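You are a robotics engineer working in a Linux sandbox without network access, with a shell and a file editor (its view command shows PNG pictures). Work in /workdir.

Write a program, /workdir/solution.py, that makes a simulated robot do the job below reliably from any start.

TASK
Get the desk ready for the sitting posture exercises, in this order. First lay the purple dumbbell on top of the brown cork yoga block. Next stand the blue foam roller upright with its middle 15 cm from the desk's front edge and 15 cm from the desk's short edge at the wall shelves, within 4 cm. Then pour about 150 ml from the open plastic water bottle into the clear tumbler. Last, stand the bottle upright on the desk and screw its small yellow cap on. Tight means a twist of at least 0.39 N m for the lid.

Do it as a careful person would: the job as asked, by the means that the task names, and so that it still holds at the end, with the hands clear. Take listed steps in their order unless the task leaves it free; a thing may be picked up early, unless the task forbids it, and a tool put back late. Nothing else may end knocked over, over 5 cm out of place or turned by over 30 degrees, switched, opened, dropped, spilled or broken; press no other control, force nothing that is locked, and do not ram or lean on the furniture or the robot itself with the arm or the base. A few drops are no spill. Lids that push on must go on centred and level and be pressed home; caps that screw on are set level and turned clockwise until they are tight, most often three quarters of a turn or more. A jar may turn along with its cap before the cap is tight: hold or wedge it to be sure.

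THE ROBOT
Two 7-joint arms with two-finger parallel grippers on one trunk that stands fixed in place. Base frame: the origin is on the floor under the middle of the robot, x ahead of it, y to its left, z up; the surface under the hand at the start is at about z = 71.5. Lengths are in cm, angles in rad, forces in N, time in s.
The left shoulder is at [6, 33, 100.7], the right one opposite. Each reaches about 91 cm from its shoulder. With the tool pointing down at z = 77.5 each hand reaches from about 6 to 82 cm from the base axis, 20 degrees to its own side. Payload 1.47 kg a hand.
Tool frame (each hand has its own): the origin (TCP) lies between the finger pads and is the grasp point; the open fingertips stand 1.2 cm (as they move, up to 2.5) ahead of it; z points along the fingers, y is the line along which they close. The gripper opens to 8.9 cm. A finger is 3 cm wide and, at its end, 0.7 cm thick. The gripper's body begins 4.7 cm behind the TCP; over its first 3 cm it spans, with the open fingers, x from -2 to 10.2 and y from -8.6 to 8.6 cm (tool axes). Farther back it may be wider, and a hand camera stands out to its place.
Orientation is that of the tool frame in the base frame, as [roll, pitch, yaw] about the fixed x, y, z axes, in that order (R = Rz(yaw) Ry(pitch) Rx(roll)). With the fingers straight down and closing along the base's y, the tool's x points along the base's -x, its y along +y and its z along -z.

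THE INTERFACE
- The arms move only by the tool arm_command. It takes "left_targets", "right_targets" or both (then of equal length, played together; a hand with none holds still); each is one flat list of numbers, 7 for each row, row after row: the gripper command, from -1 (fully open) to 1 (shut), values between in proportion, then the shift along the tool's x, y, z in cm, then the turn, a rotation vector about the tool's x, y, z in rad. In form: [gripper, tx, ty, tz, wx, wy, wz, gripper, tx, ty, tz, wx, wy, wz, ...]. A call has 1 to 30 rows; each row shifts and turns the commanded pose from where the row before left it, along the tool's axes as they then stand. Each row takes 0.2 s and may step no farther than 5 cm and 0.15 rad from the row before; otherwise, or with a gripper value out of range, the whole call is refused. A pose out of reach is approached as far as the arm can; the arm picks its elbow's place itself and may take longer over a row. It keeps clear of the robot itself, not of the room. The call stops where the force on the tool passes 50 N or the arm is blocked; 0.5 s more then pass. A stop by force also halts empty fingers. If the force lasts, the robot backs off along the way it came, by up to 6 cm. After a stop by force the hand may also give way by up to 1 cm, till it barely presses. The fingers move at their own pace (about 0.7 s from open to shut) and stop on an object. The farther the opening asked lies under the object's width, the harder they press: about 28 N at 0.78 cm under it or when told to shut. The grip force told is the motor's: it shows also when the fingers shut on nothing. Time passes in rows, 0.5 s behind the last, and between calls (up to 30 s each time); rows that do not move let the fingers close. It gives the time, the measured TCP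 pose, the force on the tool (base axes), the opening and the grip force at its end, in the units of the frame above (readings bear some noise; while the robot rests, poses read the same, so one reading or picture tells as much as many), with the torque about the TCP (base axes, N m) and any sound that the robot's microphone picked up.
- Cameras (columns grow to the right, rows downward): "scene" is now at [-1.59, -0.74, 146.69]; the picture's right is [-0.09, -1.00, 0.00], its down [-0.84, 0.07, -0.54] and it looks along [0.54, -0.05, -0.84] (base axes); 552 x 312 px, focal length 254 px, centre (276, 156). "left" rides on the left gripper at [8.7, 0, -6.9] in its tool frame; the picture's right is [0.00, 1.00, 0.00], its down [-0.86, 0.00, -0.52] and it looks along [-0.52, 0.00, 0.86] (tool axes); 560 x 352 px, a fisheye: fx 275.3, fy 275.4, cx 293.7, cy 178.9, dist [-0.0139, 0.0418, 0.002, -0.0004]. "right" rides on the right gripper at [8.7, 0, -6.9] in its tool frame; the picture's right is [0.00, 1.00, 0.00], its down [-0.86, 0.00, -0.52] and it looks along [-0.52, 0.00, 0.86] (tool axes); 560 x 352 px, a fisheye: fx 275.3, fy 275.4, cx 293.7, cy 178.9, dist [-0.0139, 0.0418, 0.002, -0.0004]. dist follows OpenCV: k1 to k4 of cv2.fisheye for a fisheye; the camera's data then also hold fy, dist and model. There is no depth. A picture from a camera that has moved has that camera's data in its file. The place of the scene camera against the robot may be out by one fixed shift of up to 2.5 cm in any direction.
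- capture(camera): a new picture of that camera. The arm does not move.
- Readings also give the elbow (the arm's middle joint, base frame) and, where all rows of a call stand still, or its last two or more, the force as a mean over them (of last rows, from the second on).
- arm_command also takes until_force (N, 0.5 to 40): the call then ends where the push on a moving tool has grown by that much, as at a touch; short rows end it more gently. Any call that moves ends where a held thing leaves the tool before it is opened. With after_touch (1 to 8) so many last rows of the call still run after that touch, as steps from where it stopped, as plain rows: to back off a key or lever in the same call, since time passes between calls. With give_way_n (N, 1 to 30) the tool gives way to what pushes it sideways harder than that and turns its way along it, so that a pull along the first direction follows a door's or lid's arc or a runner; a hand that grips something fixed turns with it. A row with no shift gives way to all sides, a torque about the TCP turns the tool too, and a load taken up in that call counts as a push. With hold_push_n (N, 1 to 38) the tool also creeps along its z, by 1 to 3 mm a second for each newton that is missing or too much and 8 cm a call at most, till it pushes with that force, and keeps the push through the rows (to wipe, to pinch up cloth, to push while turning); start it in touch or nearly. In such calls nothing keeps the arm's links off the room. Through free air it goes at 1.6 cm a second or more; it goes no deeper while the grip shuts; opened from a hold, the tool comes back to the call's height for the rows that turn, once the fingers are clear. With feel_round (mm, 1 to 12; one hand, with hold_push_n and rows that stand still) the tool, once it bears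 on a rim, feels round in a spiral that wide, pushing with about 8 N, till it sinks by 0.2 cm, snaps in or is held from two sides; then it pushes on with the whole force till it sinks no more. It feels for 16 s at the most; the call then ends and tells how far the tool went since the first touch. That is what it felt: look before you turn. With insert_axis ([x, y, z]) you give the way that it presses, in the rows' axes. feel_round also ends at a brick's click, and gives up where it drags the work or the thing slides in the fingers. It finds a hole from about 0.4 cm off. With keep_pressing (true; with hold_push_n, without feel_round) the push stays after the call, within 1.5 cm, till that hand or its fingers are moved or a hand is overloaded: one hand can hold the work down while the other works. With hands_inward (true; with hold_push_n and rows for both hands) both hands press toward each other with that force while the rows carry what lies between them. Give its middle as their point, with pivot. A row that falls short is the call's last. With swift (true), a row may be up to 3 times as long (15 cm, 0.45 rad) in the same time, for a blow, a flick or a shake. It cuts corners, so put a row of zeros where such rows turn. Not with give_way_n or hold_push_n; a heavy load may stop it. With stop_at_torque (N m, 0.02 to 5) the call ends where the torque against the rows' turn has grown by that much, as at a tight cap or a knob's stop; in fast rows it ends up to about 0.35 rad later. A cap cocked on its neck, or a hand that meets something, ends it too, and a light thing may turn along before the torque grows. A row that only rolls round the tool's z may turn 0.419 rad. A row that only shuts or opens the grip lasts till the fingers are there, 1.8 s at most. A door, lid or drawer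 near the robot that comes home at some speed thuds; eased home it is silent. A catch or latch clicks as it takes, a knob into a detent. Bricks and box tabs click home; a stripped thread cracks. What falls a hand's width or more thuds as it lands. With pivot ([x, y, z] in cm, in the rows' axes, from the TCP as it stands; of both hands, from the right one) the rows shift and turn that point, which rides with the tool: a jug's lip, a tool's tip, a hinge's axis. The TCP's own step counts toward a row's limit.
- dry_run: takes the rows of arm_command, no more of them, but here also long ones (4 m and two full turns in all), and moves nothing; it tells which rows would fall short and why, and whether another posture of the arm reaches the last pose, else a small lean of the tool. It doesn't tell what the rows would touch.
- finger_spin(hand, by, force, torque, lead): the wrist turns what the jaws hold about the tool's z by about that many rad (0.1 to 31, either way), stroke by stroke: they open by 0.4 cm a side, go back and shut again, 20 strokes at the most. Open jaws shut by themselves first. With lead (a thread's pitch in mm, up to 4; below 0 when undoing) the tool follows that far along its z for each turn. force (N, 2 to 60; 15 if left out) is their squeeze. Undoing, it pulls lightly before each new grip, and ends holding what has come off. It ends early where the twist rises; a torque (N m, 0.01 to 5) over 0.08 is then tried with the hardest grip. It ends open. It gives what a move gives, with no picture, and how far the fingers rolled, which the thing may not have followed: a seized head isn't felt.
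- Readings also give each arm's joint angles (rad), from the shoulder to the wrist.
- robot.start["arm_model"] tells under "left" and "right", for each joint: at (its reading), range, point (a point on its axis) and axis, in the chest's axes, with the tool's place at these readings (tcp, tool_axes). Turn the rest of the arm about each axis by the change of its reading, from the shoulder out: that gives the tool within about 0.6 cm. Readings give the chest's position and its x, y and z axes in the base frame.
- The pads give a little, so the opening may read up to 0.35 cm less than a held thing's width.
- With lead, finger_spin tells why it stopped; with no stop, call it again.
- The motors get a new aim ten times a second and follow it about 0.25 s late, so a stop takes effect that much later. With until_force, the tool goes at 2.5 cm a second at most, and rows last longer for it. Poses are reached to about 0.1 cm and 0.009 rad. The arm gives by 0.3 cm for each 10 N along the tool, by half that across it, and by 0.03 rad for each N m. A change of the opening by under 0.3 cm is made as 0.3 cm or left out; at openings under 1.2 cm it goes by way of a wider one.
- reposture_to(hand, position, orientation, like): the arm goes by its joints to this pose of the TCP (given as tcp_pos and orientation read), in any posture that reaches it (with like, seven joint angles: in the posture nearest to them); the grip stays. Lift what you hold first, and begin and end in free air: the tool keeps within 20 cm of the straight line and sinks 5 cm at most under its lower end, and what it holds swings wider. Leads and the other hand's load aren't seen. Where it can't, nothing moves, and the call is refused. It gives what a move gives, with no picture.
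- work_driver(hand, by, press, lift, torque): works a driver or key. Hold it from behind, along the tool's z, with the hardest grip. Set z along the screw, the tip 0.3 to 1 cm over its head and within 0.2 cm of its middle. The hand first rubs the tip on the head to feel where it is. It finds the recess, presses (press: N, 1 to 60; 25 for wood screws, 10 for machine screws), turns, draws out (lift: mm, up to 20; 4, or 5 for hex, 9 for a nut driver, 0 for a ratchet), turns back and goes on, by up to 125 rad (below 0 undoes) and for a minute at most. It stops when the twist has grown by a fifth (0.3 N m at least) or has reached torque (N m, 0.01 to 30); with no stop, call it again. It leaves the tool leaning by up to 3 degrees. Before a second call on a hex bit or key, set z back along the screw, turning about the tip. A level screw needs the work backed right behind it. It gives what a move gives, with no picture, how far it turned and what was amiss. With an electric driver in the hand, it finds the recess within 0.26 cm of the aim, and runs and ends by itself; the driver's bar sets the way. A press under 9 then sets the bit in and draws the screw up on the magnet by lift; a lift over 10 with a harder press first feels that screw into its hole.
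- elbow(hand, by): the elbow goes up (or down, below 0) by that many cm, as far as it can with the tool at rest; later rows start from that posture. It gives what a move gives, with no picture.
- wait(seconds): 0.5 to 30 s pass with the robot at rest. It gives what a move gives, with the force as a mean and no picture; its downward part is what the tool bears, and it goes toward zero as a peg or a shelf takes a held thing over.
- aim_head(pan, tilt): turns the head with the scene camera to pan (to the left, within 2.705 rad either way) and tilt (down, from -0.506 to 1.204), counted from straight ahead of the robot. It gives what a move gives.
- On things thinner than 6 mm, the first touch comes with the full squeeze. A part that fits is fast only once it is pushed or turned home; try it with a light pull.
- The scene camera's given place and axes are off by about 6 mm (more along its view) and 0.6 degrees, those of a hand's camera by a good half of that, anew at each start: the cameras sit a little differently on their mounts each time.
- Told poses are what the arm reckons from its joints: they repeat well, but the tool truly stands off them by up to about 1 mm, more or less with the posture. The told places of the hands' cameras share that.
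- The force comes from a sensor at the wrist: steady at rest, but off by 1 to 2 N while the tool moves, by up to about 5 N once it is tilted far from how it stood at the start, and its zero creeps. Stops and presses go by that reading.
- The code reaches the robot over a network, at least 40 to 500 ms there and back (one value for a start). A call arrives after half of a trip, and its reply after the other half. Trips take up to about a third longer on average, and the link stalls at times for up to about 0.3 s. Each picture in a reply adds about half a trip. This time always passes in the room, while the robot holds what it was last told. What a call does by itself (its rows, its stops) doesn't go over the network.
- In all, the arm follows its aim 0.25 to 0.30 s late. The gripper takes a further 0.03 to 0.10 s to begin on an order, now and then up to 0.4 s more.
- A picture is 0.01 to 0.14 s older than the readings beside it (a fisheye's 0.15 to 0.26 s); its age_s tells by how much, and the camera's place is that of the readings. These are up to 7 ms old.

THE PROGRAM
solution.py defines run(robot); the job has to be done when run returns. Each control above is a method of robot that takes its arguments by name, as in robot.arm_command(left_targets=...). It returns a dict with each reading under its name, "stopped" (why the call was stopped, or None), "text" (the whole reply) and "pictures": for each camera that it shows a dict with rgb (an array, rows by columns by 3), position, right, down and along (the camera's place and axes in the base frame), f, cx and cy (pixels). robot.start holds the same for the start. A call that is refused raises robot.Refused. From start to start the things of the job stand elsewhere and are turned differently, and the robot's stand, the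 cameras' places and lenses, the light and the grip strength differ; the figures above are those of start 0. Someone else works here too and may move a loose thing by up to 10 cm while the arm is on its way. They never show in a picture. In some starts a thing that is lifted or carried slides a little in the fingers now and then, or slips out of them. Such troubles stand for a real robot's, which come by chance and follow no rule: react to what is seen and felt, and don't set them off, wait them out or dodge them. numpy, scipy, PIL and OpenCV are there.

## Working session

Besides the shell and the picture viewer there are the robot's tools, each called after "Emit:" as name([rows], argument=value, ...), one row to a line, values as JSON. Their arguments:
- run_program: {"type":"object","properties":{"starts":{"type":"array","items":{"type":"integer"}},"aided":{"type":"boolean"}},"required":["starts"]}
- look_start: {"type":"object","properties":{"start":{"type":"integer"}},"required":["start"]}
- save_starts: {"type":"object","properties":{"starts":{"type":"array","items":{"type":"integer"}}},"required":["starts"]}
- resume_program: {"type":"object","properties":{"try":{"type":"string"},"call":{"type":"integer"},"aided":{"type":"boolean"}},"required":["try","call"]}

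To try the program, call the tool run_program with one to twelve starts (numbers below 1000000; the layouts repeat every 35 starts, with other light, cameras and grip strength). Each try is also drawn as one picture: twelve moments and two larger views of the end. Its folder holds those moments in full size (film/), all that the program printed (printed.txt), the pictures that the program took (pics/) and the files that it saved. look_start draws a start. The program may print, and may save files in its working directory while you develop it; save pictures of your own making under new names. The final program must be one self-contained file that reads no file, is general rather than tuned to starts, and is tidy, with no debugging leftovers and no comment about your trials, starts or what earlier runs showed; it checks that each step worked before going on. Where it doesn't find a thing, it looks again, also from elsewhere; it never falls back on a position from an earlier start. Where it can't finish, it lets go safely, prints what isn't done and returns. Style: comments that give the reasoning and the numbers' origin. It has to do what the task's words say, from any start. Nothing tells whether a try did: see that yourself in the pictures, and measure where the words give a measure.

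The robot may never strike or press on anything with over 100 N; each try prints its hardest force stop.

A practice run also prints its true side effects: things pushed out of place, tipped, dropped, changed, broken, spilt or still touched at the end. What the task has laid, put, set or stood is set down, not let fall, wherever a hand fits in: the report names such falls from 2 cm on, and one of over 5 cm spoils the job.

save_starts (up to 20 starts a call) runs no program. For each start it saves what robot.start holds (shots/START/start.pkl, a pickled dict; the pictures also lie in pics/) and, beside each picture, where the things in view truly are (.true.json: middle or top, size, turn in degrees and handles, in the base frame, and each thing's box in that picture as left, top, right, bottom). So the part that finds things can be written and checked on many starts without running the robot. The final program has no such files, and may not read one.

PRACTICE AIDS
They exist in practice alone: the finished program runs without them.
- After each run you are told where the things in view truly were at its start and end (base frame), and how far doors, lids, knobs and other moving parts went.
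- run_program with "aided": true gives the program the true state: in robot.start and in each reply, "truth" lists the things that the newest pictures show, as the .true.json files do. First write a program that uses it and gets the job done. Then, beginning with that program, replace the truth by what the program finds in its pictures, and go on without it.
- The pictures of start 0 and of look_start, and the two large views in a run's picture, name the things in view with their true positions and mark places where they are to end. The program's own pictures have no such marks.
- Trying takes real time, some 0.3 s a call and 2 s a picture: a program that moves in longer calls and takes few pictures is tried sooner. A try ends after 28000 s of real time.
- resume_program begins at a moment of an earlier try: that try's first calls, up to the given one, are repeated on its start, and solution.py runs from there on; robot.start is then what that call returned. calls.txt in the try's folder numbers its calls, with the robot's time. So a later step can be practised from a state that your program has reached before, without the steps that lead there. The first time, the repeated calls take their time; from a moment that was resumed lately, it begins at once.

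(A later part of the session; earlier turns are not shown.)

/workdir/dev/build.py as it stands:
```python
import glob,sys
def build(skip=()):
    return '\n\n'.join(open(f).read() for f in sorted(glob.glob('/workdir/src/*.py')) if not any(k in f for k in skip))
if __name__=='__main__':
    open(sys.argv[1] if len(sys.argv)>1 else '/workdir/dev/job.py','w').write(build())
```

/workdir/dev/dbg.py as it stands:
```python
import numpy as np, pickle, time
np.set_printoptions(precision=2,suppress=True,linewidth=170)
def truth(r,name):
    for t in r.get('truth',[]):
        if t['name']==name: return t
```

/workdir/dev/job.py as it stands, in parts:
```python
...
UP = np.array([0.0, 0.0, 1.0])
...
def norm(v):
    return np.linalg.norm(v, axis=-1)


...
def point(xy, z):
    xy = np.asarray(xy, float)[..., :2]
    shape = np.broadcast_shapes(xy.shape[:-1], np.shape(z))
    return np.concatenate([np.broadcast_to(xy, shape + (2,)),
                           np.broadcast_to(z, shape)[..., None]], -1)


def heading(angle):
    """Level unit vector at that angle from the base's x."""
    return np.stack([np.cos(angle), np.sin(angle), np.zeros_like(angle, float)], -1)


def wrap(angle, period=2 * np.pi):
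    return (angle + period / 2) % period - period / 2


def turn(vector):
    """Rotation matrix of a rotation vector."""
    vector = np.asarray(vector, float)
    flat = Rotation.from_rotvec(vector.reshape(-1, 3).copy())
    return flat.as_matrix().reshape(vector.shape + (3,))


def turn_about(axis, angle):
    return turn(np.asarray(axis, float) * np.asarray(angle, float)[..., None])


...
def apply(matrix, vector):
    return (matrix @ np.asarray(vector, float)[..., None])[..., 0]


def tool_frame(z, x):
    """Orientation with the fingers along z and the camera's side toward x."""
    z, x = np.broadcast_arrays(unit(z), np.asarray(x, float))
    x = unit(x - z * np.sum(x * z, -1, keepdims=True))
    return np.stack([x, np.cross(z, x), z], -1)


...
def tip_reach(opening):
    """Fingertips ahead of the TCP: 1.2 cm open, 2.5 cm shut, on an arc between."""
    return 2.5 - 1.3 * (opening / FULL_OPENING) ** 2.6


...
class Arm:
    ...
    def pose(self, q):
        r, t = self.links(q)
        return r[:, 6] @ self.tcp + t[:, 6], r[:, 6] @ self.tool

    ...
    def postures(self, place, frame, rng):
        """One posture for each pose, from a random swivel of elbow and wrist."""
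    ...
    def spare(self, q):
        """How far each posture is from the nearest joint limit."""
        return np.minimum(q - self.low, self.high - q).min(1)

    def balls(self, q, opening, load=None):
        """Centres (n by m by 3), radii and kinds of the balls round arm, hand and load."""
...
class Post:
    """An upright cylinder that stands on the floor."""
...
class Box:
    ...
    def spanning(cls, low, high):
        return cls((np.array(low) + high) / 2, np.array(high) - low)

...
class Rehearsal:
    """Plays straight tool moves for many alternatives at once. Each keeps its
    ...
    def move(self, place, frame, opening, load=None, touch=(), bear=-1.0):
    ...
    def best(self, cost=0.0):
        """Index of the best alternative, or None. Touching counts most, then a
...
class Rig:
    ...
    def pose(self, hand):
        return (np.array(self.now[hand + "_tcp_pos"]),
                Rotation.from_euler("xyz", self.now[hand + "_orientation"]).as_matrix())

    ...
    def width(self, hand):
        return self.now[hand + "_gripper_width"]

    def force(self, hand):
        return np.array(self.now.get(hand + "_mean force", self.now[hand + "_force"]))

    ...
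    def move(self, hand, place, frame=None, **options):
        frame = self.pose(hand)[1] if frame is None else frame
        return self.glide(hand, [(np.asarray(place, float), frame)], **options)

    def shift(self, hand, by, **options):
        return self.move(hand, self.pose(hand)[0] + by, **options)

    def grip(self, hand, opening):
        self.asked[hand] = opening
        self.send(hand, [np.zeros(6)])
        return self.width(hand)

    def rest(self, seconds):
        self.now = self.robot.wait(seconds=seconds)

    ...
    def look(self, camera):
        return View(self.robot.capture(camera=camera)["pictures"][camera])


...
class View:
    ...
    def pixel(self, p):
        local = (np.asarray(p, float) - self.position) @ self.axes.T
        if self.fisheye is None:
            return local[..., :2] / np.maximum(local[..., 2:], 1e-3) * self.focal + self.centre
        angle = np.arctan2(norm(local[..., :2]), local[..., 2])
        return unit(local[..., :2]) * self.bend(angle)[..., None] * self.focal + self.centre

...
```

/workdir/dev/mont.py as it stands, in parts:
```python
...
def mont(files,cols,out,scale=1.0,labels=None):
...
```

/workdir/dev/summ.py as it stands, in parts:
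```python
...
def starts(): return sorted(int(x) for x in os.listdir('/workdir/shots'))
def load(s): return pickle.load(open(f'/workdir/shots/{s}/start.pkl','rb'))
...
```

View /workdir/tmp/a.png

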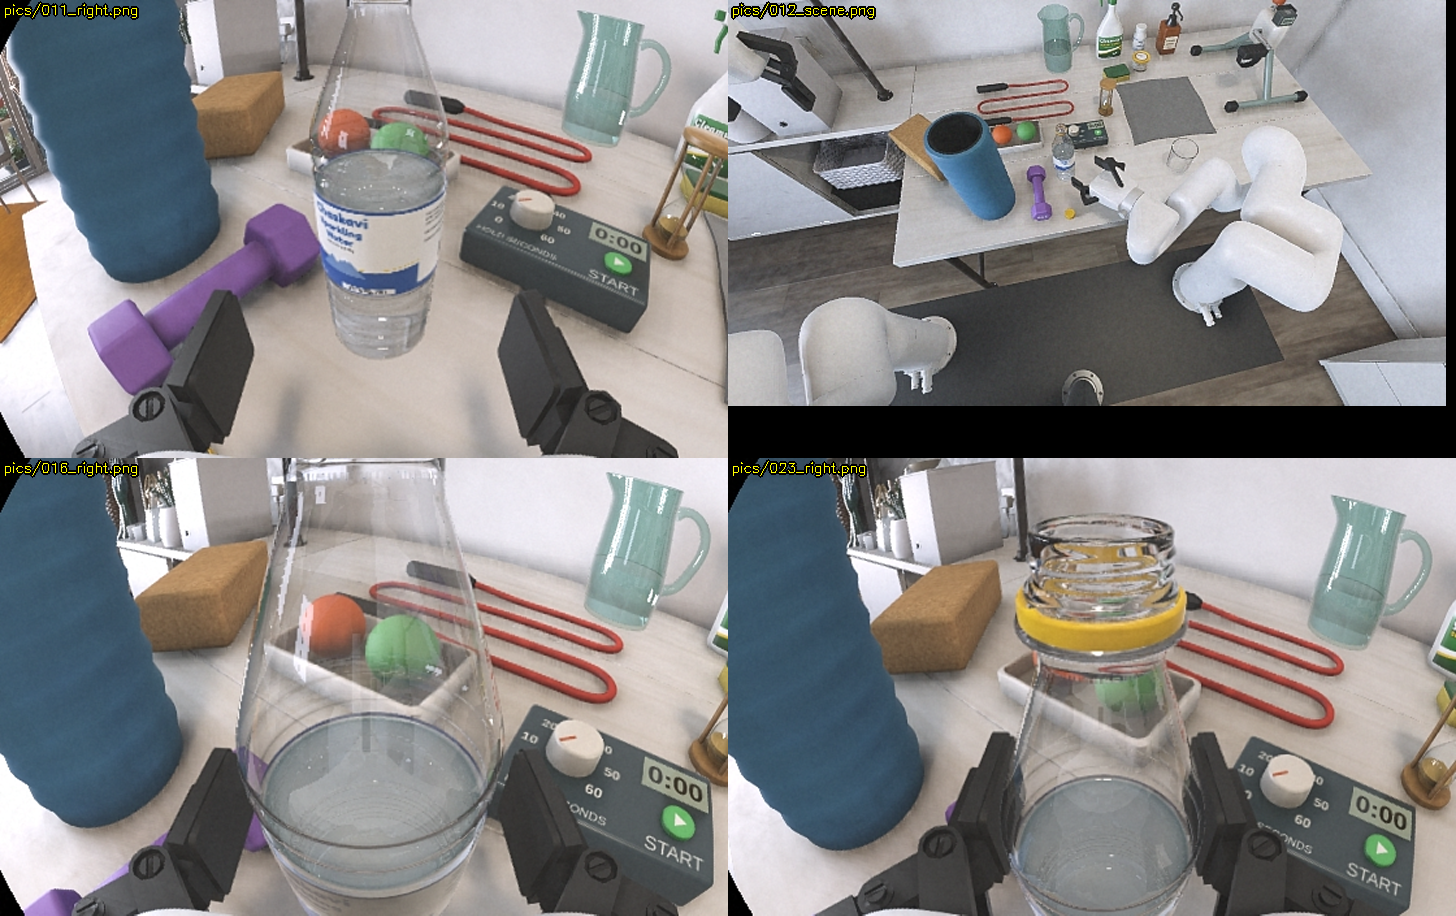

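```bash
cd /workdir; cat >> dev/dbg.py <<'E'
import json,cv2
def loadpic(f):
    d=json.load(open(f[:-4]+'.json')); d['rgb']=cv2.imread(f)[...,::-1].copy(); return d
def sideview(v,xy,z0,z1,hw,res=0.03):
    d=np.array([xy[0],xy[1],0.])-v.position; d[2]=0; d/=np.linalg.norm(d); r=np.array([d[1],-d[0],0])
    Z,U=np.meshgrid(np.arange(z1,z0,-res),np.arange(-hw,hw,res),indexing='ij')
    P=np.array([xy[0],xy[1],71.5])+U[...,None]*r+Z[...,None]*np.array([0,0,1.])
    uv=v.pixel(P).astype(np.float32); im=cv2.remap(v.rgb[...,::-1].copy(),uv[...,0],uv[...,1],cv2.INTER_CUBIC)
    for z in range(int(z0),int(z1)+1):
        y=int((z1-z)/res); cv2.line(im,(0,y),(14,y),(0,0,255),1); cv2.putText(im,str(z),(14,y+4),0,0.4,(0,0,255),1)
    for u in range(-int(hw),int(hw)+1):
        x=int((u+hw)/res)
        for z in range(int(z0),int(z1)+1): cv2.circle(im,(x,int((z1-z)/res)),1,(0,0,255),-1)
    return im
def topview(v,z,xy,hw,res=0.03):
    X,Y=np.meshgrid(np.arange(hw,-hw,-res),np.arange(hw,-hw,-res),indexing='ij')
    uv=v.pixel(np.stack([X+xy[0],Y+xy[1],np.full_like(X,z)],-1)).astype(np.float32)
    im=cv2.remap(v.rgb[...,::-1].copy(),uv[...,0],uv[...,1],cv2.INTER_CUBIC)
    for a in range(-int(hw),int(hw)+1):
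        for b in range(-int(hw),int(hw)+1): cv2.circle(im,(int((hw-a)/res),int((hw-b)/res)),1,(0,0,255),-1)
    return im
E
python3 - <<'E'
import sys; sys.path.insert(0,'/workdir/dev')
from job import *; from dbg import *; from mont import mont
ims=[sideview(View(loadpic(f'/workdir/runs/006_start31/pics/{n}_right.png')),(48.9,-6.2),-3,23,5,0.03) for n in ('011','016','023')]
for n in ('011','016','023'): print(View(loadpic(f'/workdir/runs/006_start31/pics/{n}_right.png')).position)
mont(ims,3,'/workdir/tmp/a.png')
E
```

```text
[ 36.76 -15.22  90.89]
[44.18 -9.9  90.87]
[44.11 -9.94 94.01]
```

View /workdir/tmp/a.png

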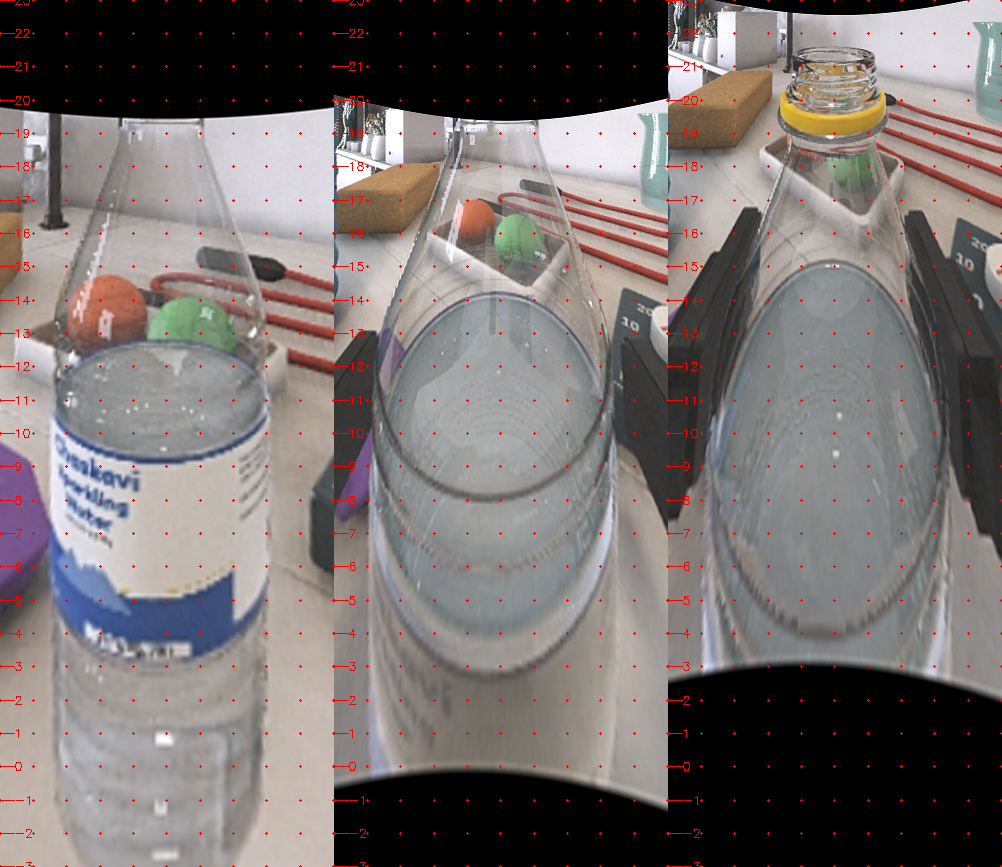

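```bash
cd /workdir; cp solution.py dev/exp_pour.py; cat > solution.py <<'E'
import sys,pickle; sys.path.insert(0,'/workdir/dev')
from job import *; from dbg import *
def run(robot):
    print(robot.start.keys())
    robot.start.setdefault('arm_model',pickle.load(open('/workdir/shots/31/start.pkl','rb'))['arm_model'])
    t0=time.time()
    robot.start.update(robot.wait(seconds=0.5))
    g=Rig(robot); h='right'
    def weigh(tag,s=1):
        g.rest(s); print(tag,round(time.time()-t0),g.now['clock'],g.force(h),g.now[h+'_wrist_torque'],g.width(h),g.now[h+'_grasp_force'],g.pose(h)[0])
    for dz in (0,0,-2):
        g.shift(h,UP*dz); P=g.pose(h)[0]
        weigh('open'); g.grip(h,0); weigh('shut')
        for k in range(3): print(g.shift(h,UP*1,step=0.5)); weigh('lifted')
        g.look(h)
        print(g.shift(h,-UP*3.5,until_force=3,step=0.3)); weigh('down'); g.grip(h,8.9); g.move(h,P)
E
```

```text
(no output)
```

Emit:
resume_program(try="runs/006_start31", call=13)

```text
start 31: the program ran to its end; ended at 82 s after 46 calls; force stops 0; side effects: none; picture: runs/007_start31/film.png
truly, at the start (base frame, cm): dumbbell middle [42.0, 3.0, 74.1], turned 0.0 degrees; yoga block middle [65.5, 35.4, 75.2], turned 40.0 degrees; foam roller middle [43.2, 17.0, 86.5], turned 94.0 degrees; desk top [71.5, -30.0, 71.5], turned -90.0 degrees; water bottle middle [48.9, -6.2, 82.1], turned -88.0 degrees; tumbler middle [44.6, -42.6, 76.1], turned -144.0 degrees; massage ball middle [66.0, 12.0, 75.2], turned -90.0 degrees; massage ball middle [66.0, 4.0, 75.2], turned -90.0 degrees; lid middle [34.0, -5.0, 72.1], turned -90.0 degrees; ball tray middle [66.0, 8.0, 73.0], turned -90.0 degrees
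truly, at the end (base frame, cm): dumbbell middle [42.0, 3.0, 74.1], turned 0.0 degrees; yoga block middle [65.5, 35.4, 75.2], turned 40.0 degrees; foam roller middle [43.2, 17.0, 86.5], turned 94.0 degrees; desk top [71.5, -30.0, 71.5], turned -90.0 degrees; water bottle middle [49.0, -6.2, 82.1], turned -93.0 degrees; tumbler middle [44.6, -42.6, 76.1], turned -144.0 degrees; timer dial middle [62.5, -11.5, 75.9], turned to 0.0 degrees (shut 0.0, open 270.0); lid middle [34.0, -5.0, 72.1], turned -90.0 degrees; stretch timer middle [62.0, -15.0, 73.3], turned -90.0 degrees; start key middle [60.7, -19.5, 75.1], slid to -0.0 (shut 0.0, open 0.2); massage ball middle [66.0, 4.0, 75.2], turned -90.0 degrees; ball tray middle [66.0, 8.0, 73.0], turned -90.0 degrees; massage ball middle [66.0, 12.0, 75.2], turned -90.0 degrees; hourglass middle [73.5, -25.5, 77.7], turned -90.0 degrees; resistance tube grip middle [74.8, 14.6, 72.8], turned -90.0 degrees; resistance tube middle [83.8, 0.7, 72.1]
truly, parts that move: timer dial turns from 0 (shut) to 270 (open) degrees: 0 at the start, 0 to 0 on the way, 0 at the end; start key slides from 0 (shut) to 2 (open) mm: -0 at the start, -0 to -0 on the way, -0 at the end
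dict_keys(['stopped', 'text', 'clock', 'left_tcp_pos', 'left_orientation', 'left_force', 'left_wrist_torque', 'left_gripper_width', 'left_grasp_force', 'left_joint angles', 'left_elbow', 'right_tcp_pos', 'right_orientation', 'right_force', 'right_wrist_torque', 'right_gripper_width', 'right_grasp_force', 'right_joint angles', 'right_elbow', 'chest position', 'chest axes', 'head pan, tilt', 'taken', 'pictures', 'arm_model'])
open 3 23.0 [ 0.09  0.01 -0.08] [0.02, -0.02, 0.04] 8.88 0.1 [48.94 -6.26 81.48]
shut 6 26.1 [-0.52  0.28 -0.06] [0.03, -0.03, 0.01] 6.04 27.7 [48.94 -6.24 81.51]
None
lifted 9 28.9 [ 0.22  0.06 -3.51] [0.02, -0.04, 0.01] 6.04 28.0 [48.96 -6.27 82.53]
None
lifted 12 31.7 [ 0.18  0.   -3.51] [0.03, -0.02, 0.02] 6.04 27.1 [48.96 -6.27 83.47]
None
lifted 16 35.0 [-0.49  0.14  2.54] [-0.05, -0.03, 0.01] 6.01 27.5 [48.9  -6.25 84.67]
stopped in row 3 (right hand): the force on the tool changed by as much as was asked; the commanded pose now lies on the row's line, as far along as the tool got
down 20 37.9 [0.66 0.27 0.27] [-0.03, -0.12, 0.0] 6.01 28.3 [48.89 -6.25 84.67]
open 23 42.1 [ 0.3   0.08 -0.05] [0.01, 0.0, 0.05] 8.84 0.0 [48.81 -6.26 81.39]
shut 27 45.6 [ 0.12 -0.07 -0.07] [0.02, -0.03, 0.04] 5.95 27.3 [48.79 -6.24 81.43]
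None
lifted 30 48.4 [ 0.26  0.09 -3.51] [0.01, -0.01, 0.01] 5.95 27.4 [48.88 -6.3  82.45]
None
lifted 33 51.1 [ 0.24  0.06 -3.62] [0.01, -0.03, 0.02] 5.95 27.9 [48.93 -6.29 83.44]
None
lifted 36 53.9 [ 0.24 -0.08 -3.48] [0.01, -0.01, 0.04] 5.95 26.8 [48.9  -6.26 84.45]
stopped in row 13 (right hand): the force on the tool changed by as much as was asked; the commanded pose now lies on the row's line, as far along as the tool got
down 43 58.9 [ 0.14 -0.2  -2.28] [0.01, -0.02, 0.02] 5.95 27.3 [48.83 -6.26 81.47]
open 46 63.3 [ 0.37 -0.12 -0.01] [0.01, -0.01, 0.04] 8.88 0.1 [48.84 -6.27 79.36]
shut 49 66.6 [ 0.58 -0.35  0.37] [0.03, -0.05, 0.03] 5.95 27.9 [48.84 -6.27 79.38]
None
lifted 52 69.3 [ 0.45 -0.11 -3.47] [-0.01, -0.01, 0.05] 5.95 27.3 [48.84 -6.25 80.34]
None
lifted 55 72.1 [ 0.51 -0.08 -3.49] [0.01, -0.01, 0.06] 5.95 27.6 [48.87 -6.24 81.38]
None
lifted 58 74.9 [ 0.33  0.   -3.44] [0.0, -0.02, 0.04] 5.95 27.8 [48.84 -6.29 82.32]
stopped in row 13 (right hand): the force on the tool changed by as much as was asked; the commanded pose now lies on the row's line, as far along as the tool got
down 64 79.8 [ 0.64  0.36 -2.  ] [-0.01, 0.01, 0.07] 5.95 27.3 [48.87 -6.3  79.4 ]
```

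```bash
cd /workdir; cat > src/00_head.py <<'E'
import cv2
import numpy as np
from scipy import ndimage, optimize
from scipy.spatial.transform import Rotation

# Given with the robot (cm).
DESK_Z = 71.5
FULL_OPENING = 8.9
CAMERA_IN_TOOL = np.array([8.7, 0.0, -6.9])
CAMERA_LEAN = 0.543          # the hand camera looks this far (rad) toward the fingers' line

# Sizes of the things (cm), measured in the hand cameras' pictures.
BELL_LENGTH, BELL_HEAD_LENGTH, BELL_FLATS, BELL_HANDLE = 16.8, 3.6, 5.2, 2.9
BLOCK_SIZE = np.array([22.8, 12.0, 7.5])
ROLLER_RADIUS, ROLLER_BORE, ROLLER_HEIGHT = 6.9, 5.2, 30.0
BOTTLE_RADIUS, BOTTLE_HEIGHT, BOTTLE_LIP = 3.2, 21.3, 1.25
COLLAR_RADIUS, COLLAR_HEIGHT = 1.55, 19.8      # the yellow ring under the thread
GLASS_RADIUS, GLASS_HEIGHT = 3.95, 9.2
CAP_RADIUS, CAP_HEIGHT = 1.6, 1.3
E
cat > src/60_room.py <<'E'
# ----------------------------------------------------------------------------
# What stands where, and the plans that depend on it.
# ----------------------------------------------------------------------------


class Room:
    """The latest sighting of each thing: x, y and, where it matters, its turn."""

    def __init__(self):
        self.corner = None       # the desk's front edge (x) and its edge at the shelves (y)
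        self.at = {}
        self.bell_z = DESK_Z     # what the dumbbell lies on

    def obstacles(self, without=()):
        front, left = self.corner

        def zone(behind_front, right_of_left, top, to_right=400):
            return Box.spanning((front + behind_front, left - to_right, 0),
                                (front + 200, left - right_of_left, DESK_Z + top))

        # The rear of the desk carries other equipment in rising rows; it and the
        # shelves are kept clear as whole zones, measured from the desk's corner.
        found = {
            "desk": zone(0, 0, 0, 150),
            "low row": zone(28, 24, 7),
            "middle row": zone(40, 65, 13),
            "back row": zone(59, 48, 32),
            "pedal exerciser": zone(28, 110, 32),
            "shelves": Box.spanning((front + 45, left + 7, 0), (300, 300, 300)),
            "wall cupboard": Box.spanning((front + 38, left - 5, DESK_Z + 59), (300, 300, 300)),
            "robot's deck": Box.spanning((-20, -50, 0), (16, 50, 74.5)),
            "head": Post((-7, 0), 7, 165),
        }
        for name, at in self.at.items():
            if name == "dumbbell":
                found[name] = Box(point(at, self.bell_z + BELL_FLATS / 2), (BELL_LENGTH, 5.9, BELL_FLATS), at[2])
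            elif name == "block":
                found[name] = Box(point(at, DESK_Z + BLOCK_SIZE[2] / 2), BLOCK_SIZE, at[2])
            else:
                radius, height = {"roller": (ROLLER_RADIUS, ROLLER_HEIGHT), "cap": (CAP_RADIUS, CAP_HEIGHT),
                                  "bottle": (BOTTLE_RADIUS, BOTTLE_HEIGHT),
                                  "tumbler": (GLASS_RADIUS, GLASS_HEIGHT)}[name]
                found[name] = Post(at, radius, DESK_Z + height)
        return {name: thing for name, thing in found.items() if name not in without}


def pick(choices, i):
    return {name: values[i] for name, values in choices.items()}


def in_tool(balls, place, frame):
    """Balls given in the base frame (m by 4), as seen from each of the tool poses."""
    centres = (balls[:, :3] - place[..., None, :]) @ frame
    return np.concatenate([centres, np.broadcast_to(balls[:, 3:], centres.shape[:-1] + (1,))], -1)


# ---- Dumbbell ---------------------------------------------------------------

BELL_OPENING = 5.0       # 1 cm to spare on each side of the handle
BELL_LIFT = 11.0         # clears the block (7.5) and the desk's low row (7)


def bell_balls(at):
    along, centre = heading(at[2]), point(at, DESK_Z + BELL_FLATS / 2)
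    return np.array([(*(centre + s * along), r) for s, r in ((-6.4, 3.0), (-2, 1.6), (2, 1.6), (6.4, 3.0))])


def bell_grasp(c, at, floor):
    """Fingers across the middle of the handle, leaning by roll and pitch, as
    deep as they can go with their lowest corner 0.3 cm over the floor."""
    along = heading(at[2] + c["flip"])
    frame = turn_about(along, c["roll"]) @ turn_about(np.cross(UP, along), c["pitch"]) @ tool_frame(-UP, along)
    sink = np.abs(frame[..., 2, :])
    lowest = sink @ (1.5, BELL_OPENING / 2 + 0.7, tip_reach(BELL_HANDLE))
    back = np.maximum(lowest + 0.3 - BELL_FLATS / 2, 0.3) / sink[..., 2]
    return point(at, floor + BELL_FLATS / 2) - back[..., None] * frame[..., 2], frame


def bell_poses(c, at, goal, floor):
    """Tool poses for taking the dumbbell from at to goal, where floor bears it."""
    place, frame = bell_grasp(c, at, DESK_Z)
    swing = wrap(goal[2] + c["skew"] - at[2], np.pi) + c["extra"]
    laid, laid_frame = bell_grasp(c, (goal[0], goal[1], at[2] + swing), floor)
    up = place + UP * BELL_LIFT - frame[..., 2] * [1, 1, 0] * BELL_LIFT
    over = point(laid, place[..., 2] + BELL_LIFT)
    return {"hover": (place - 5 * frame[..., 2] + (up - place) * 1.1, frame),
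            "near": (place - 5 * frame[..., 2], frame), "grasp": (place, frame), "up": (up, frame),
            "via": ((up + over) / 2 + c["detour"], turn_about(UP, swing / 2) @ frame),
            "over": (over, laid_frame), "laid": (laid, laid_frame),
            "off": (laid - 8 * laid_frame[..., 2], laid_frame)}


def rehearse_bell(play, c, room, goal, floor, others):
    poses = bell_poses(c, room.at["dumbbell"], goal, floor)
    load = in_tool(bell_balls(room.at["dumbbell"]), *poses["grasp"])
    play.obstacles = {**room.obstacles(), **others}
    play.move(*poses["hover"], BELL_OPENING).move(*poses["near"], BELL_OPENING, touch=("dumbbell", "low row"))
    play.obstacles.pop("dumbbell")
    low = ("desk", "low row", "cap")
    play.move(*poses["grasp"], BELL_OPENING, touch=low).move(*poses["up"], BELL_HANDLE, load, low + ("block",))
    play.move(*poses["via"], BELL_HANDLE, load).move(*poses["over"], BELL_HANDLE, load)
    play.move(*poses["laid"], BELL_OPENING, load, ("block", "desk")).move(*poses["off"], BELL_OPENING, touch=("block", "desk"))
    return play


def plan_bell(arm, room, goal, floor, others, rng, n=3000):
    c = {"flip": rng.choice([0, np.pi], n), "roll": rng.uniform(-0.5, 0.5, n) * rng.random(n) ** 0.3,
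         "pitch": rng.uniform(-0.55, 0.55, n) * rng.random(n) ** 0.5, "skew": rng.uniform(-0.3, 0.3, n) * rng.random(n),
         "extra": rng.choice([0, 0, np.pi, -np.pi], n),
         "detour": rng.uniform((-5, -20, 0), (25, 10, 30), (n, 3)) * np.c_[np.ones((n, 2)), rng.random(n) ** 3]}
    q, ok = arm.postures(*bell_poses(c, room.at["dumbbell"], goal, floor)["hover"], rng)
    play = rehearse_bell(Rehearsal(arm, q, {}, ok), c, room, goal, floor, others)
    i = play.best(8 * c["roll"] ** 2 + 6 * c["pitch"] ** 2 + 15 * c["skew"] ** 2
                  + 0.15 * c["detour"][:, 2] + 0.02 * norm(c["detour"]))
    return None if i is None else {**pick(c, i), "q": q[i], "cost": play.total[i], "gap": play.gap[i],
                                   "spare": play.spare[i], "alive": play.alive.sum()}


# ---- Bottle -----------------------------------------------------------------

HOLD_HEIGHT = 9.0        # pads well inside the straight part (to 12.5), near the water's middle
BOTTLE_LIFT = 3.0
STEEPEST = np.radians(96)
BOTTLE_SHAPE = np.array([(2.6, 3.3), (6, 3.3), (9, 3.3), (12, 3.3), (15, 2.7), (17.5, 1.9), (20, 1.7)])


def bottle_balls(at):
    return np.array([(at[0], at[1], DESK_Z + z, r) for z, r in BOTTLE_SHAPE])


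def bottle_grasp(c, at):
    frame = tool_frame(heading(c["approach"]) - UP * np.asarray(c["pitch"])[..., None], UP)
    place = np.broadcast_to(point(at, DESK_Z + HOLD_HEIGHT), frame.shape[:-1])
    near = place - 9 * heading(c["approach"]) + UP * 3
    return {"hover": (near + UP * 19, frame), "near": (near, frame), "grasp": (place, frame)}


def pour_pose(c, glass, tilt, mouth=(BOTTLE_HEIGHT - HOLD_HEIGHT, 0, 0)):
    """Tool pose that tilts the bottle toward the tumbler. The lip is over the
    tumbler from 40 degrees on, before even a full bottle runs, and as low as
    the bottle's foot over the desk and its neck over the rim allow."""
    toward, upright = heading(c["toward"]), bottle_grasp(c, (0, 0))["grasp"][1]
    lean = turn_about(np.cross(UP, toward), np.full(np.shape(c["toward"]), tilt))
    height = max(BOTTLE_HEIGHT * np.cos(tilt) + 2.0 * np.sin(tilt) + np.interp(tilt, (0, 0.9), (BOTTLE_LIFT, 1.8)),
                 GLASS_HEIGHT + np.interp(tilt, (1.0, 1.5), (3.6, 2.2)))
    lip = point(glass, DESK_Z + height) - toward * np.interp(tilt, (0, 0.7), (10.5, 1.2))
    spun = turn_about(UP, c["spin"])
    level = tool_frame(heading(c["approach"]), UP)
    return lip - apply(lean, BOTTLE_LIP * toward + apply(spun @ level, mouth)), lean @ spun @ upright


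def carry_poses(c, at, glass):
    place, frame = bottle_grasp(c, at)["grasp"]
    beside = pour_pose(c, glass, 0.0)
    up = place + UP * BOTTLE_LIFT
    return [(up, frame), ((up + beside[0]) / 2 + c["detour"], turn_about(UP, c["spin"] / 2) @ frame), beside]


def rehearse_bottle_grasp(play, c, room, others):
    poses = bottle_grasp(c, room.at["bottle"])
    play.obstacles = {**room.obstacles(), **others}
    play.move(*poses["near"], FULL_OPENING)
    play.obstacles.pop("bottle")
    return play.move(*poses["grasp"], FULL_OPENING)


def rehearse_pour(play, c, room, others):
    bottle, glass = room.at["bottle"], room.at["tumbler"]
    load = in_tool(bottle_balls(bottle), *bottle_grasp(c, bottle)["grasp"])
    play.obstacles = {**room.obstacles(("bottle",)), **others}
    for pose in carry_poses(c, bottle, glass):
        play.move(*pose, 2 * BOTTLE_RADIUS, load, ("desk", "cap"))
    for tilt in np.linspace(0, STEEPEST, 7)[1:]:
        play.move(*pour_pose(c, glass, tilt), 2 * BOTTLE_RADIUS, load[..., :4, :], ("desk", "cap"))
    return play


def plan_pour(arm, room, others, rng, n=12000):
    bottle, glass = room.at["bottle"], room.at["tumbler"]
    away = np.arctan2(*(bottle[:2] - arm.shoulder[:2])[::-1])
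    c = {"approach": away + rng.uniform(-1.7, 1.7, n), "pitch": rng.uniform(0, 0.2, n),
         "spin": rng.normal(0, 0.6, n), "detour": rng.normal(0, 5, (n, 3)) * [1, 1, 0]}
    # Sideways as a person pours, or any way between that and straight ahead.
    c["toward"] = c["approach"] + c["spin"] + rng.uniform(-2.0, 2.0, n)
    q, ok = arm.postures(*bottle_grasp(c, bottle)["hover"], rng)
    play = rehearse_bottle_grasp(Rehearsal(arm, q, {}, ok), c, room, others)
    rehearse_pour(play, c, room, others)
    # Tilting about the closing line would leave the weight to the pads' friction alone.
    ahead = np.cos(c["toward"] - c["approach"] - c["spin"])
    i = play.best(1.5 * ahead ** 2 + 0.05 * norm(c["detour"]))
    return None if i is None else {**pick(c, i), "q": q[i], "cost": play.total[i], "gap": play.gap[i],
                                   "spare": play.spare[i], "alive": play.alive.sum(), "ahead": ahead[i]}
E
python3 dev/build.py; cat > dev/t4.py <<'E'
import sys,pickle,time; sys.path.insert(0,'/workdir/dev')
from job import *; from summ import *
np.set_printoptions(precision=2,suppress=True,linewidth=150)
def room_of(s):
    T=truth(s); r=Room(); top=T['desk']['top']; r.corner=(top[0]-42.5,top[1]+75)
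    for k,n in (('dumbbell','dumbbell'),('block','yoga block'),('roller','foam roller'),('bottle','water bottle'),('tumbler','tumbler')):
        r.at[k]=np.array([*T[n]['centre'][:2],np.radians(T[n]['yaw'])])
    r.at['cap']=np.array([r.corner[0]+5,r.corner[1]-50,0]); return r
def after2(r):
    r.at['dumbbell']=r.at['block'].copy(); r.bell_z=79; r.at['roller']=np.array([r.corner[0]+15,r.corner[1]-15,0]); return r
def fmt(p,keys): return 'NONE' if p is None else ' '.join(f'{k}={np.round(p[k],2)}' for k in keys)
if __name__=='__main__':
  rng=np.random.default_rng(0)
  for s in starts():
    if s>34: continue
    d=load(s); A={h:Arm(h,d) for h in ('left','right')}; r=room_of(s); t=time.time()
    if sys.argv[1]=='bell':
        p=plan_bell(A['left'],r,r.at['block'],79,{},rng); print(s,round(time.time()-t,1),fmt(p,['cost','gap','spare','alive','roll','pitch','skew','detour']),flush=True)
    else:
        after2(r)
        for h in A:
            t=time.time(); p=plan_pour(A[h],r,{},rng); print(s,h[0],round(time.time()-t,1),fmt(p,['cost','gap','spare','alive','approach','spin','ahead','q']),flush=True)
E
export OMP_NUM_THREADS=1; python3 dev/t4.py bell > tmp/bell.txt & python3 dev/t4.py pour > tmp/pour.txt; wait; cat tmp/bell.txt tmp/pour.txt
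```

```text
0 l 2.3 cost=1.74 gap=2.19 spare=0.4 alive=132 approach=-2.11 spin=0.14 ahead=0.34 q=[ 0.16  0.32  0.46  1.97  1.36  1.33 -2.24]
0 r 1.6 cost=4.11 gap=2.19 spare=0.22 alive=64 approach=-1.18 spin=-0.9 ahead=0.58 q=[ 1.68  0.21 -0.38  2.12 -0.75  2.09  2.55]
1 l 2.0 cost=1.71 gap=2.19 spare=0.4 alive=73 approach=0.06 spin=-0.35 ahead=0.27 q=[ 0.32  0.47  1.24  2.17 -1.83  1.82  2.3 ]
1 r 2.5 cost=4.76 gap=2.19 spare=0.26 alive=56 approach=-0.55 spin=-1.72 ahead=0.91 q=[ 1.7   0.01 -0.4   2.3  -1.23  1.64  2.35]
2 l 2.4 cost=1.69 gap=2.19 spare=0.4 alive=276 approach=0.53 spin=-0.73 ahead=0.22 q=[ 1.14  0.99  0.89  1.21 -1.79  2.43  2.17]
2 r 1.5 cost=3.94 gap=2.18 spare=0.23 alive=59 approach=-1.12 spin=-0.7 ahead=0.43 q=[ 1.51  0.38 -0.2   1.87 -0.82  2.11  2.47]
3 l 1.9 cost=1.54 gap=2.19 spare=0.4 alive=158 approach=0.21 spin=0.08 ahead=0.27 q=[ 1.55  0.29 -0.11  1.97 -1.35  1.49  2.25]
3 r 2.0 cost=3.26 gap=2.19 spare=0.3 alive=80 approach=-0.94 spin=-0.86 ahead=0.47 q=[ 1.58  0.48 -0.37  1.83 -1.01  1.92  2.33]
4 l 1.5 cost=2.19 gap=2.19 spare=0.39 alive=36 approach=0.54 spin=-0.01 ahead=0.47 q=[ 1.39  0.81  0.46  1.26 -1.38  2.25  2.25]
4 r 1.5 cost=4.41 gap=2.19 spare=0.19 alive=43 approach=-1.04 spin=-0.41 ahead=0.62 q=[ 1.5   0.34 -0.05  1.91 -0.8   2.15  2.53]
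5 l 2.5 cost=1.93 gap=2.13 spare=0.4 alive=104 approach=0.03 spin=-0.08 ahead=0.18 q=[ 0.63  0.6   1.05  1.94 -1.87  1.89  2.24]
5 r 2.1 cost=1.75 gap=2.19 spare=0.4 alive=139 approach=-1.04 spin=-0.89 ahead=0.46 q=[ 1.8   0.34 -0.67  2.02 -0.91  1.83  2.35]
6 l 1.9 cost=1.73 gap=2.17 spare=0.4 alive=142 approach=0.54 spin=-0.65 ahead=0.37 q=[ 1.31  0.8   0.47  1.31 -1.44  2.2   2.22]
6 r 1.7 cost=3.26 gap=2.19 spare=0.28 alive=56 approach=-0.96 spin=-0.93 ahead=0.47 q=[ 1.68  0.33 -0.3   1.98 -0.89  2.02  2.44]
7 l 2.1 cost=1.76 gap=2.19 spare=0.4 alive=222 approach=0.01 spin=-0.46 ahead=0.33 q=[ 0.51  0.25  1.02  2.16 -1.61  1.56  2.29]
7 r 2.1 cost=2.6 gap=2.19 spare=0.4 alive=79 approach=-1.15 spin=-0.23 ahead=0.82 q=[ 1.63  0.56 -0.55  1.65 -0.77  1.92  2.25]
9 l 2.2 cost=1.49 gap=2.16 spare=0.4 alive=121 approach=0.52 spin=-0.64 ahead=0.19 q=[ 0.97  0.94  0.81  1.26 -1.83  2.21  2.11]
9 r 2.7 cost=3.24 gap=2.19 spare=0.35 alive=68 approach=-0.83 spin=-1.02 ahead=0.83 q=[ 1.71  0.25 -0.54  2.08 -1.07  1.72  2.34]
10 l 1.6 cost=6.16 gap=1.8 spare=0.12 alive=30 approach=-0.55 spin=0.85 ahead=0.13 q=[ 0.41 -0.59  0.63  2.71 -2.35  0.46  2.82]
10 r 2.3 cost=3.56 gap=2.19 spare=0.35 alive=41 approach=-0.83 spin=-0.56 ahead=0.97 q=[ 1.61  0.45 -0.27  1.85 -1.04  1.94  2.36]
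11 l 1.9 cost=2.2 gap=2.19 spare=0.4 alive=83 approach=0.17 spin=-0.97 ahead=0.58 q=[ 1.    0.5   0.8   1.83 -1.51  1.94  2.3 ]
11 r 1.9 cost=5.83 gap=0.56 spare=0.36 alive=9 approach=-1.1 spin=-0.85 ahead=0.69 q=[ 1.85  0.39 -0.57  1.91 -0.76  2.    2.4 ]
12 l 1.7 cost=2.89 gap=2.05 spare=0.35 alive=60 approach=0.4 spin=-0.2 ahead=0.18 q=[ 1.05  0.71  0.9   1.63 -1.48  2.29  2.37]
12 r 1.5 cost=5.57 gap=1.86 spare=0.13 alive=7 approach=-0.93 spin=-1.38 ahead=0.26 q=[ 1.45  0.28  0.07  1.93 -0.82  2.09  2.51]
13 l 2.2 cost=3.71 gap=1.15 spare=0.4 alive=203 approach=-2.26 spin=-0.48 ahead=0.36 q=[ 0.06  0.46  0.46  1.77  1.13  1.52 -2.18]
13 r 1.6 cost=3.52 gap=2.13 spare=0.33 alive=12 approach=-1.12 spin=-0.54 ahead=0.9 q=[ 1.82  0.3  -0.54  1.97 -0.74  1.99  2.43]
15 l 2.0 cost=2.71 gap=1.73 spare=0.4 alive=68 approach=-1.9 spin=0.11 ahead=0.41 q=[ 1.56  0.26 -0.97  2.25  1.9   1.52 -2.38]
15 r 1.6 cost=4.94 gap=2.19 spare=0.18 alive=51 approach=-1.2 spin=-0.83 ahead=0.74 q=[ 1.63  0.11 -0.3   2.19 -0.71  2.1   2.6 ]
16 l 2.2 cost=1.48 gap=2.17 spare=0.4 alive=250 approach=-2.06 spin=-0.13 ahead=0.23 q=[ 1.58  0.69 -1.23  1.94  1.93  1.89 -2.17]
16 r 1.8 cost=2.43 gap=2.13 spare=0.38 alive=139 approach=-1.35 spin=0.03 ahead=0.56 q=[ 1.86  0.3  -0.75  2.06 -0.68  2.03  2.46]
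17 l 1.7 cost=6.1 gap=1.19 spare=0.2 alive=50 approach=0.6 spin=-1.01 ahead=0.02 q=[ 1.22 -0.04  0.01  2.36 -1.25  1.63  2.36]
17 r 2.3 cost=20.42 gap=-0.21 spare=0.24 alive=9 approach=1.65 spin=0.14 ahead=0.97 q=[ 2.25 -0.97 -1.55  2.21  0.79  0.42 -1.96]
18 l 2.0 cost=1.56 gap=2.19 spare=0.4 alive=160 approach=0.15 spin=-0.33 ahead=0.26 q=[ 0.94  0.58  0.76  1.76 -1.68  1.88  2.24]
18 r 1.9 cost=2.84 gap=2.19 spare=0.4 alive=84 approach=-1.2 spin=-0.59 ahead=0.98 q=[ 1.61  0.43 -0.52  1.85 -0.81  1.95  2.35]
19 l 1.9 cost=2.06 gap=2.19 spare=0.4 alive=119 approach=0.29 spin=-0.98 ahead=0.56 q=[ 0.8   0.64  0.99  1.79 -1.62  2.1   2.3 ]
19 r 1.7 cost=6.78 gap=0.46 spare=0.32 alive=19 approach=-0.92 spin=-0.91 ahead=0.74 q=[-1.21 -0.32  2.49  1.98 -0.86  1.84  2.34]
20 l 1.5 cost=4.99 gap=0.77 spare=0.37 alive=69 approach=-0.56 spin=0.24 ahead=0.34 q=[ 0.38 -0.32  0.96  2.53 -2.01  0.77  2.59]
20 r 1.5 cost=3.6 gap=2.05 spare=0.36 alive=19 approach=-1.2 spin=-0.66 ahead=0.96 q=[ 1.73  0.45 -0.53  1.89 -0.78  2.05  2.41]
21 l 2.2 cost=1.69 gap=2.18 spare=0.4 alive=211 approach=-1.78 spin=0.05 ahead=0.33 q=[ 1.79  0.21 -1.27  2.31  1.86  1.42 -2.35]
21 r 1.6 cost=3.82 gap=2.19 spare=0.28 alive=135 approach=-1.02 spin=-0.68 ahead=0.76 q=[ 1.87  0.1  -0.53  2.21 -0.84  1.97  2.5 ]
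22 l 1.9 cost=1.97 gap=2.08 spare=0.4 alive=182 approach=0.2 spin=-0.24 ahead=0.42 q=[ 0.52  0.6   1.17  1.95 -1.73  1.99  2.27]
22 r 2.0 cost=2.61 gap=2.19 spare=0.39 alive=54 approach=-1.12 spin=-0.5 ahead=0.87 q=[ 1.62  0.58 -0.53  1.64 -0.82  1.92  2.24]
23 l 1.6 cost=8.05 gap=0.34 spare=0.19 alive=33 approach=-1.49 spin=-1.05 ahead=0.22 q=[ 0.64  0.    0.04  2.33  2.02  0.92 -2.41]
23 r 1.9 cost=5.63 gap=0.34 spare=0.4 alive=62 approach=1.49 spin=1.23 ahead=0.3 q=[ 0.94 -0.68 -1.4   2.43  0.69  1.33 -2.1 ]
24 l 1.8 cost=2.47 gap=2.04 spare=0.4 alive=181 approach=-2.46 spin=0.18 ahead=0.77 q=[ 1.05  0.77 -0.94  1.53  1.58  2.27 -2.3 ]
24 r 1.3 cost=6.18 gap=0.83 spare=0.32 alive=18 approach=-1.05 spin=-0.67 ahead=0.86 q=[ 1.8   0.36 -0.43  1.93 -0.77  2.06  2.45]
25 l 1.8 cost=1.65 gap=2.18 spare=0.4 alive=158 approach=0.56 spin=-0.35 ahead=0.41 q=[ 0.88  0.93  0.97  1.46 -1.85  2.42  2.22]
25 r 2.1 cost=2.81 gap=2.1 spare=0.39 alive=48 approach=-1.06 spin=-0.76 ahead=0.84 q=[ 1.68  0.6  -0.53  1.68 -0.86  1.95  2.27]
26 l 2.3 cost=1.49 gap=2.19 spare=0.4 alive=315 approach=0.26 spin=-0.21 ahead=0.27 q=[ 0.81  1.03  1.31  1.57 -2.03  2.39  2.13]
26 r 1.5 cost=2.94 gap=2.19 spare=0.32 alive=86 approach=-1.13 spin=-0.49 ahead=0.53 q=[ 1.66  0.27 -0.42  1.99 -0.8   1.99  2.44]
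27 l 1.8 cost=1.59 gap=2.19 spare=0.4 alive=135 approach=0.62 spin=-1.03 ahead=0.3 q=[ 1.04  0.94  0.9   1.24 -1.66  2.4   2.23]
27 r 1.9 cost=5.25 gap=1.93 spare=0.25 alive=26 approach=-0.89 spin=-0.68 ahead=0.99 q=[ 1.81  0.28 -0.47  1.98 -0.88  1.88  2.37]
28 l 1.8 cost=1.79 gap=2.06 spare=0.4 alive=169 approach=0.66 spin=-0.41 ahead=0.22 q=[ 1.56  0.57 -0.11  1.6  -1.1   1.94  2.27]
28 r 2.0 cost=3.07 gap=2.19 spare=0.4 alive=53 approach=-0.8 spin=-0.73 ahead=0.99 q=[ 1.64  0.43 -0.27  1.78 -0.97  1.9   2.31]
29 l 1.9 cost=2.94 gap=1.6 spare=0.39 alive=73 approach=0.31 spin=-0.68 ahead=0.09 q=[ 0.45  0.56  1.16  2.06 -1.71  2.07  2.35]
29 r 2.7 cost=3.7 gap=2.19 spare=0.34 alive=49 approach=-0.88 spin=-1.21 ahead=0.96 q=[ 1.54  0.51 -0.32  1.66 -0.96  1.84  2.24]
30 l 1.5 cost=6.02 gap=0.65 spare=0.34 alive=51 approach=-1.61 spin=-0.28 ahead=0.66 q=[ 1.75  0.48 -1.32  2.19  2.07  1.46 -2.22]
30 r 2.3 cost=3.53 gap=1.42 spare=0.4 alive=130 approach=1.27 spin=1.34 ahead=0.41 q=[ 0.92 -1.49 -1.42  2.65 -0.04  0.84 -1.43]
31 l 1.9 cost=2.37 gap=2.19 spare=0.39 alive=61 approach=0.2 spin=-0.61 ahead=0.44 q=[ 0.56  0.33  0.87  2.12 -1.68  1.72  2.34]
31 r 2.8 cost=2.89 gap=2.19 spare=0.33 alive=101 approach=-0.65 spin=-1.12 ahead=0.48 q=[ 1.55  0.31 -0.32  2.   -1.2   1.67  2.31]
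32 l 1.6 cost=2.96 gap=1.83 spare=0.4 alive=148 approach=-0.57 spin=0.5 ahead=0.57 q=[ 0.87  0.41  0.85  2.   -1.99  1.32  2.23]
32 r 2.0 cost=1.54 gap=2.19 spare=0.4 alive=258 approach=1.64 spin=0.03 ahead=0.3 q=[-2.31  1.04  1.52  2.23  0.28  1.78 -1.94]
33 l 1.8 cost=2.27 gap=1.8 spare=0.4 alive=124 approach=0.39 spin=-0.32 ahead=0.25 q=[ 1.04  0.78  0.48  1.41 -1.73  1.92  2.15]
33 r 2.4 cost=4.95 gap=1.04 spare=0.38 alive=74 approach=-0.77 spin=-0.55 ahead=0.76 q=[ 2.04  0.27 -1.01  2.15 -1.1   1.49  2.27]Traceback (most recent call last):
  File "/workdir/dev/t4.py", line 18, in <module>
    p=plan_bell(A['left'],r,r.at['block'],79,{},rng); print(s,round(time.time()-t,1),fmt(p,['cost','gap','spare','alive','roll','pitch','skew','detour']),flush=True)
  File "/workdir/dev/job.py", line 604, in plan_bell
    q, ok = arm.postures(*bell_poses(c, room.at["dumbbell"], goal, floor)["hover"], rng)
                          ~~~~~~~~~~^^^^^^^^^^^^^^^^^^^^^^^^^^^^^^^^^^^^^
  File "/workdir/dev/job.py", line 576, in bell_poses
    laid, laid_frame = bell_grasp(c, (goal[0], goal[1], at[2] + swing), floor)
                       ~~~~~~~~~~^^^^^^^^^^^^^^^^^^^^^^^^^^^^^^^^^^^^^^^^^^^^^
  File "/workdir/dev/job.py", line 569, in bell_grasp
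    return point(at, floor + BELL_FLATS / 2) - back[..., None] * frame[..., 2], frame
           ~~~~~^^^^^^^^^^^^^^^^^^^^^^^^^^^^
  File "/workdir/dev/job.py", line 43, in point
    xy = np.asarray(xy, float)[..., :2]
         ~~~~~~~~~~^^^^^^^^^^^
ValueError: setting an array element with a sequence. The requested array has an inhomogeneous shape after 1 dimensions. The detected shape was (3,) + inhomogeneous part.
```

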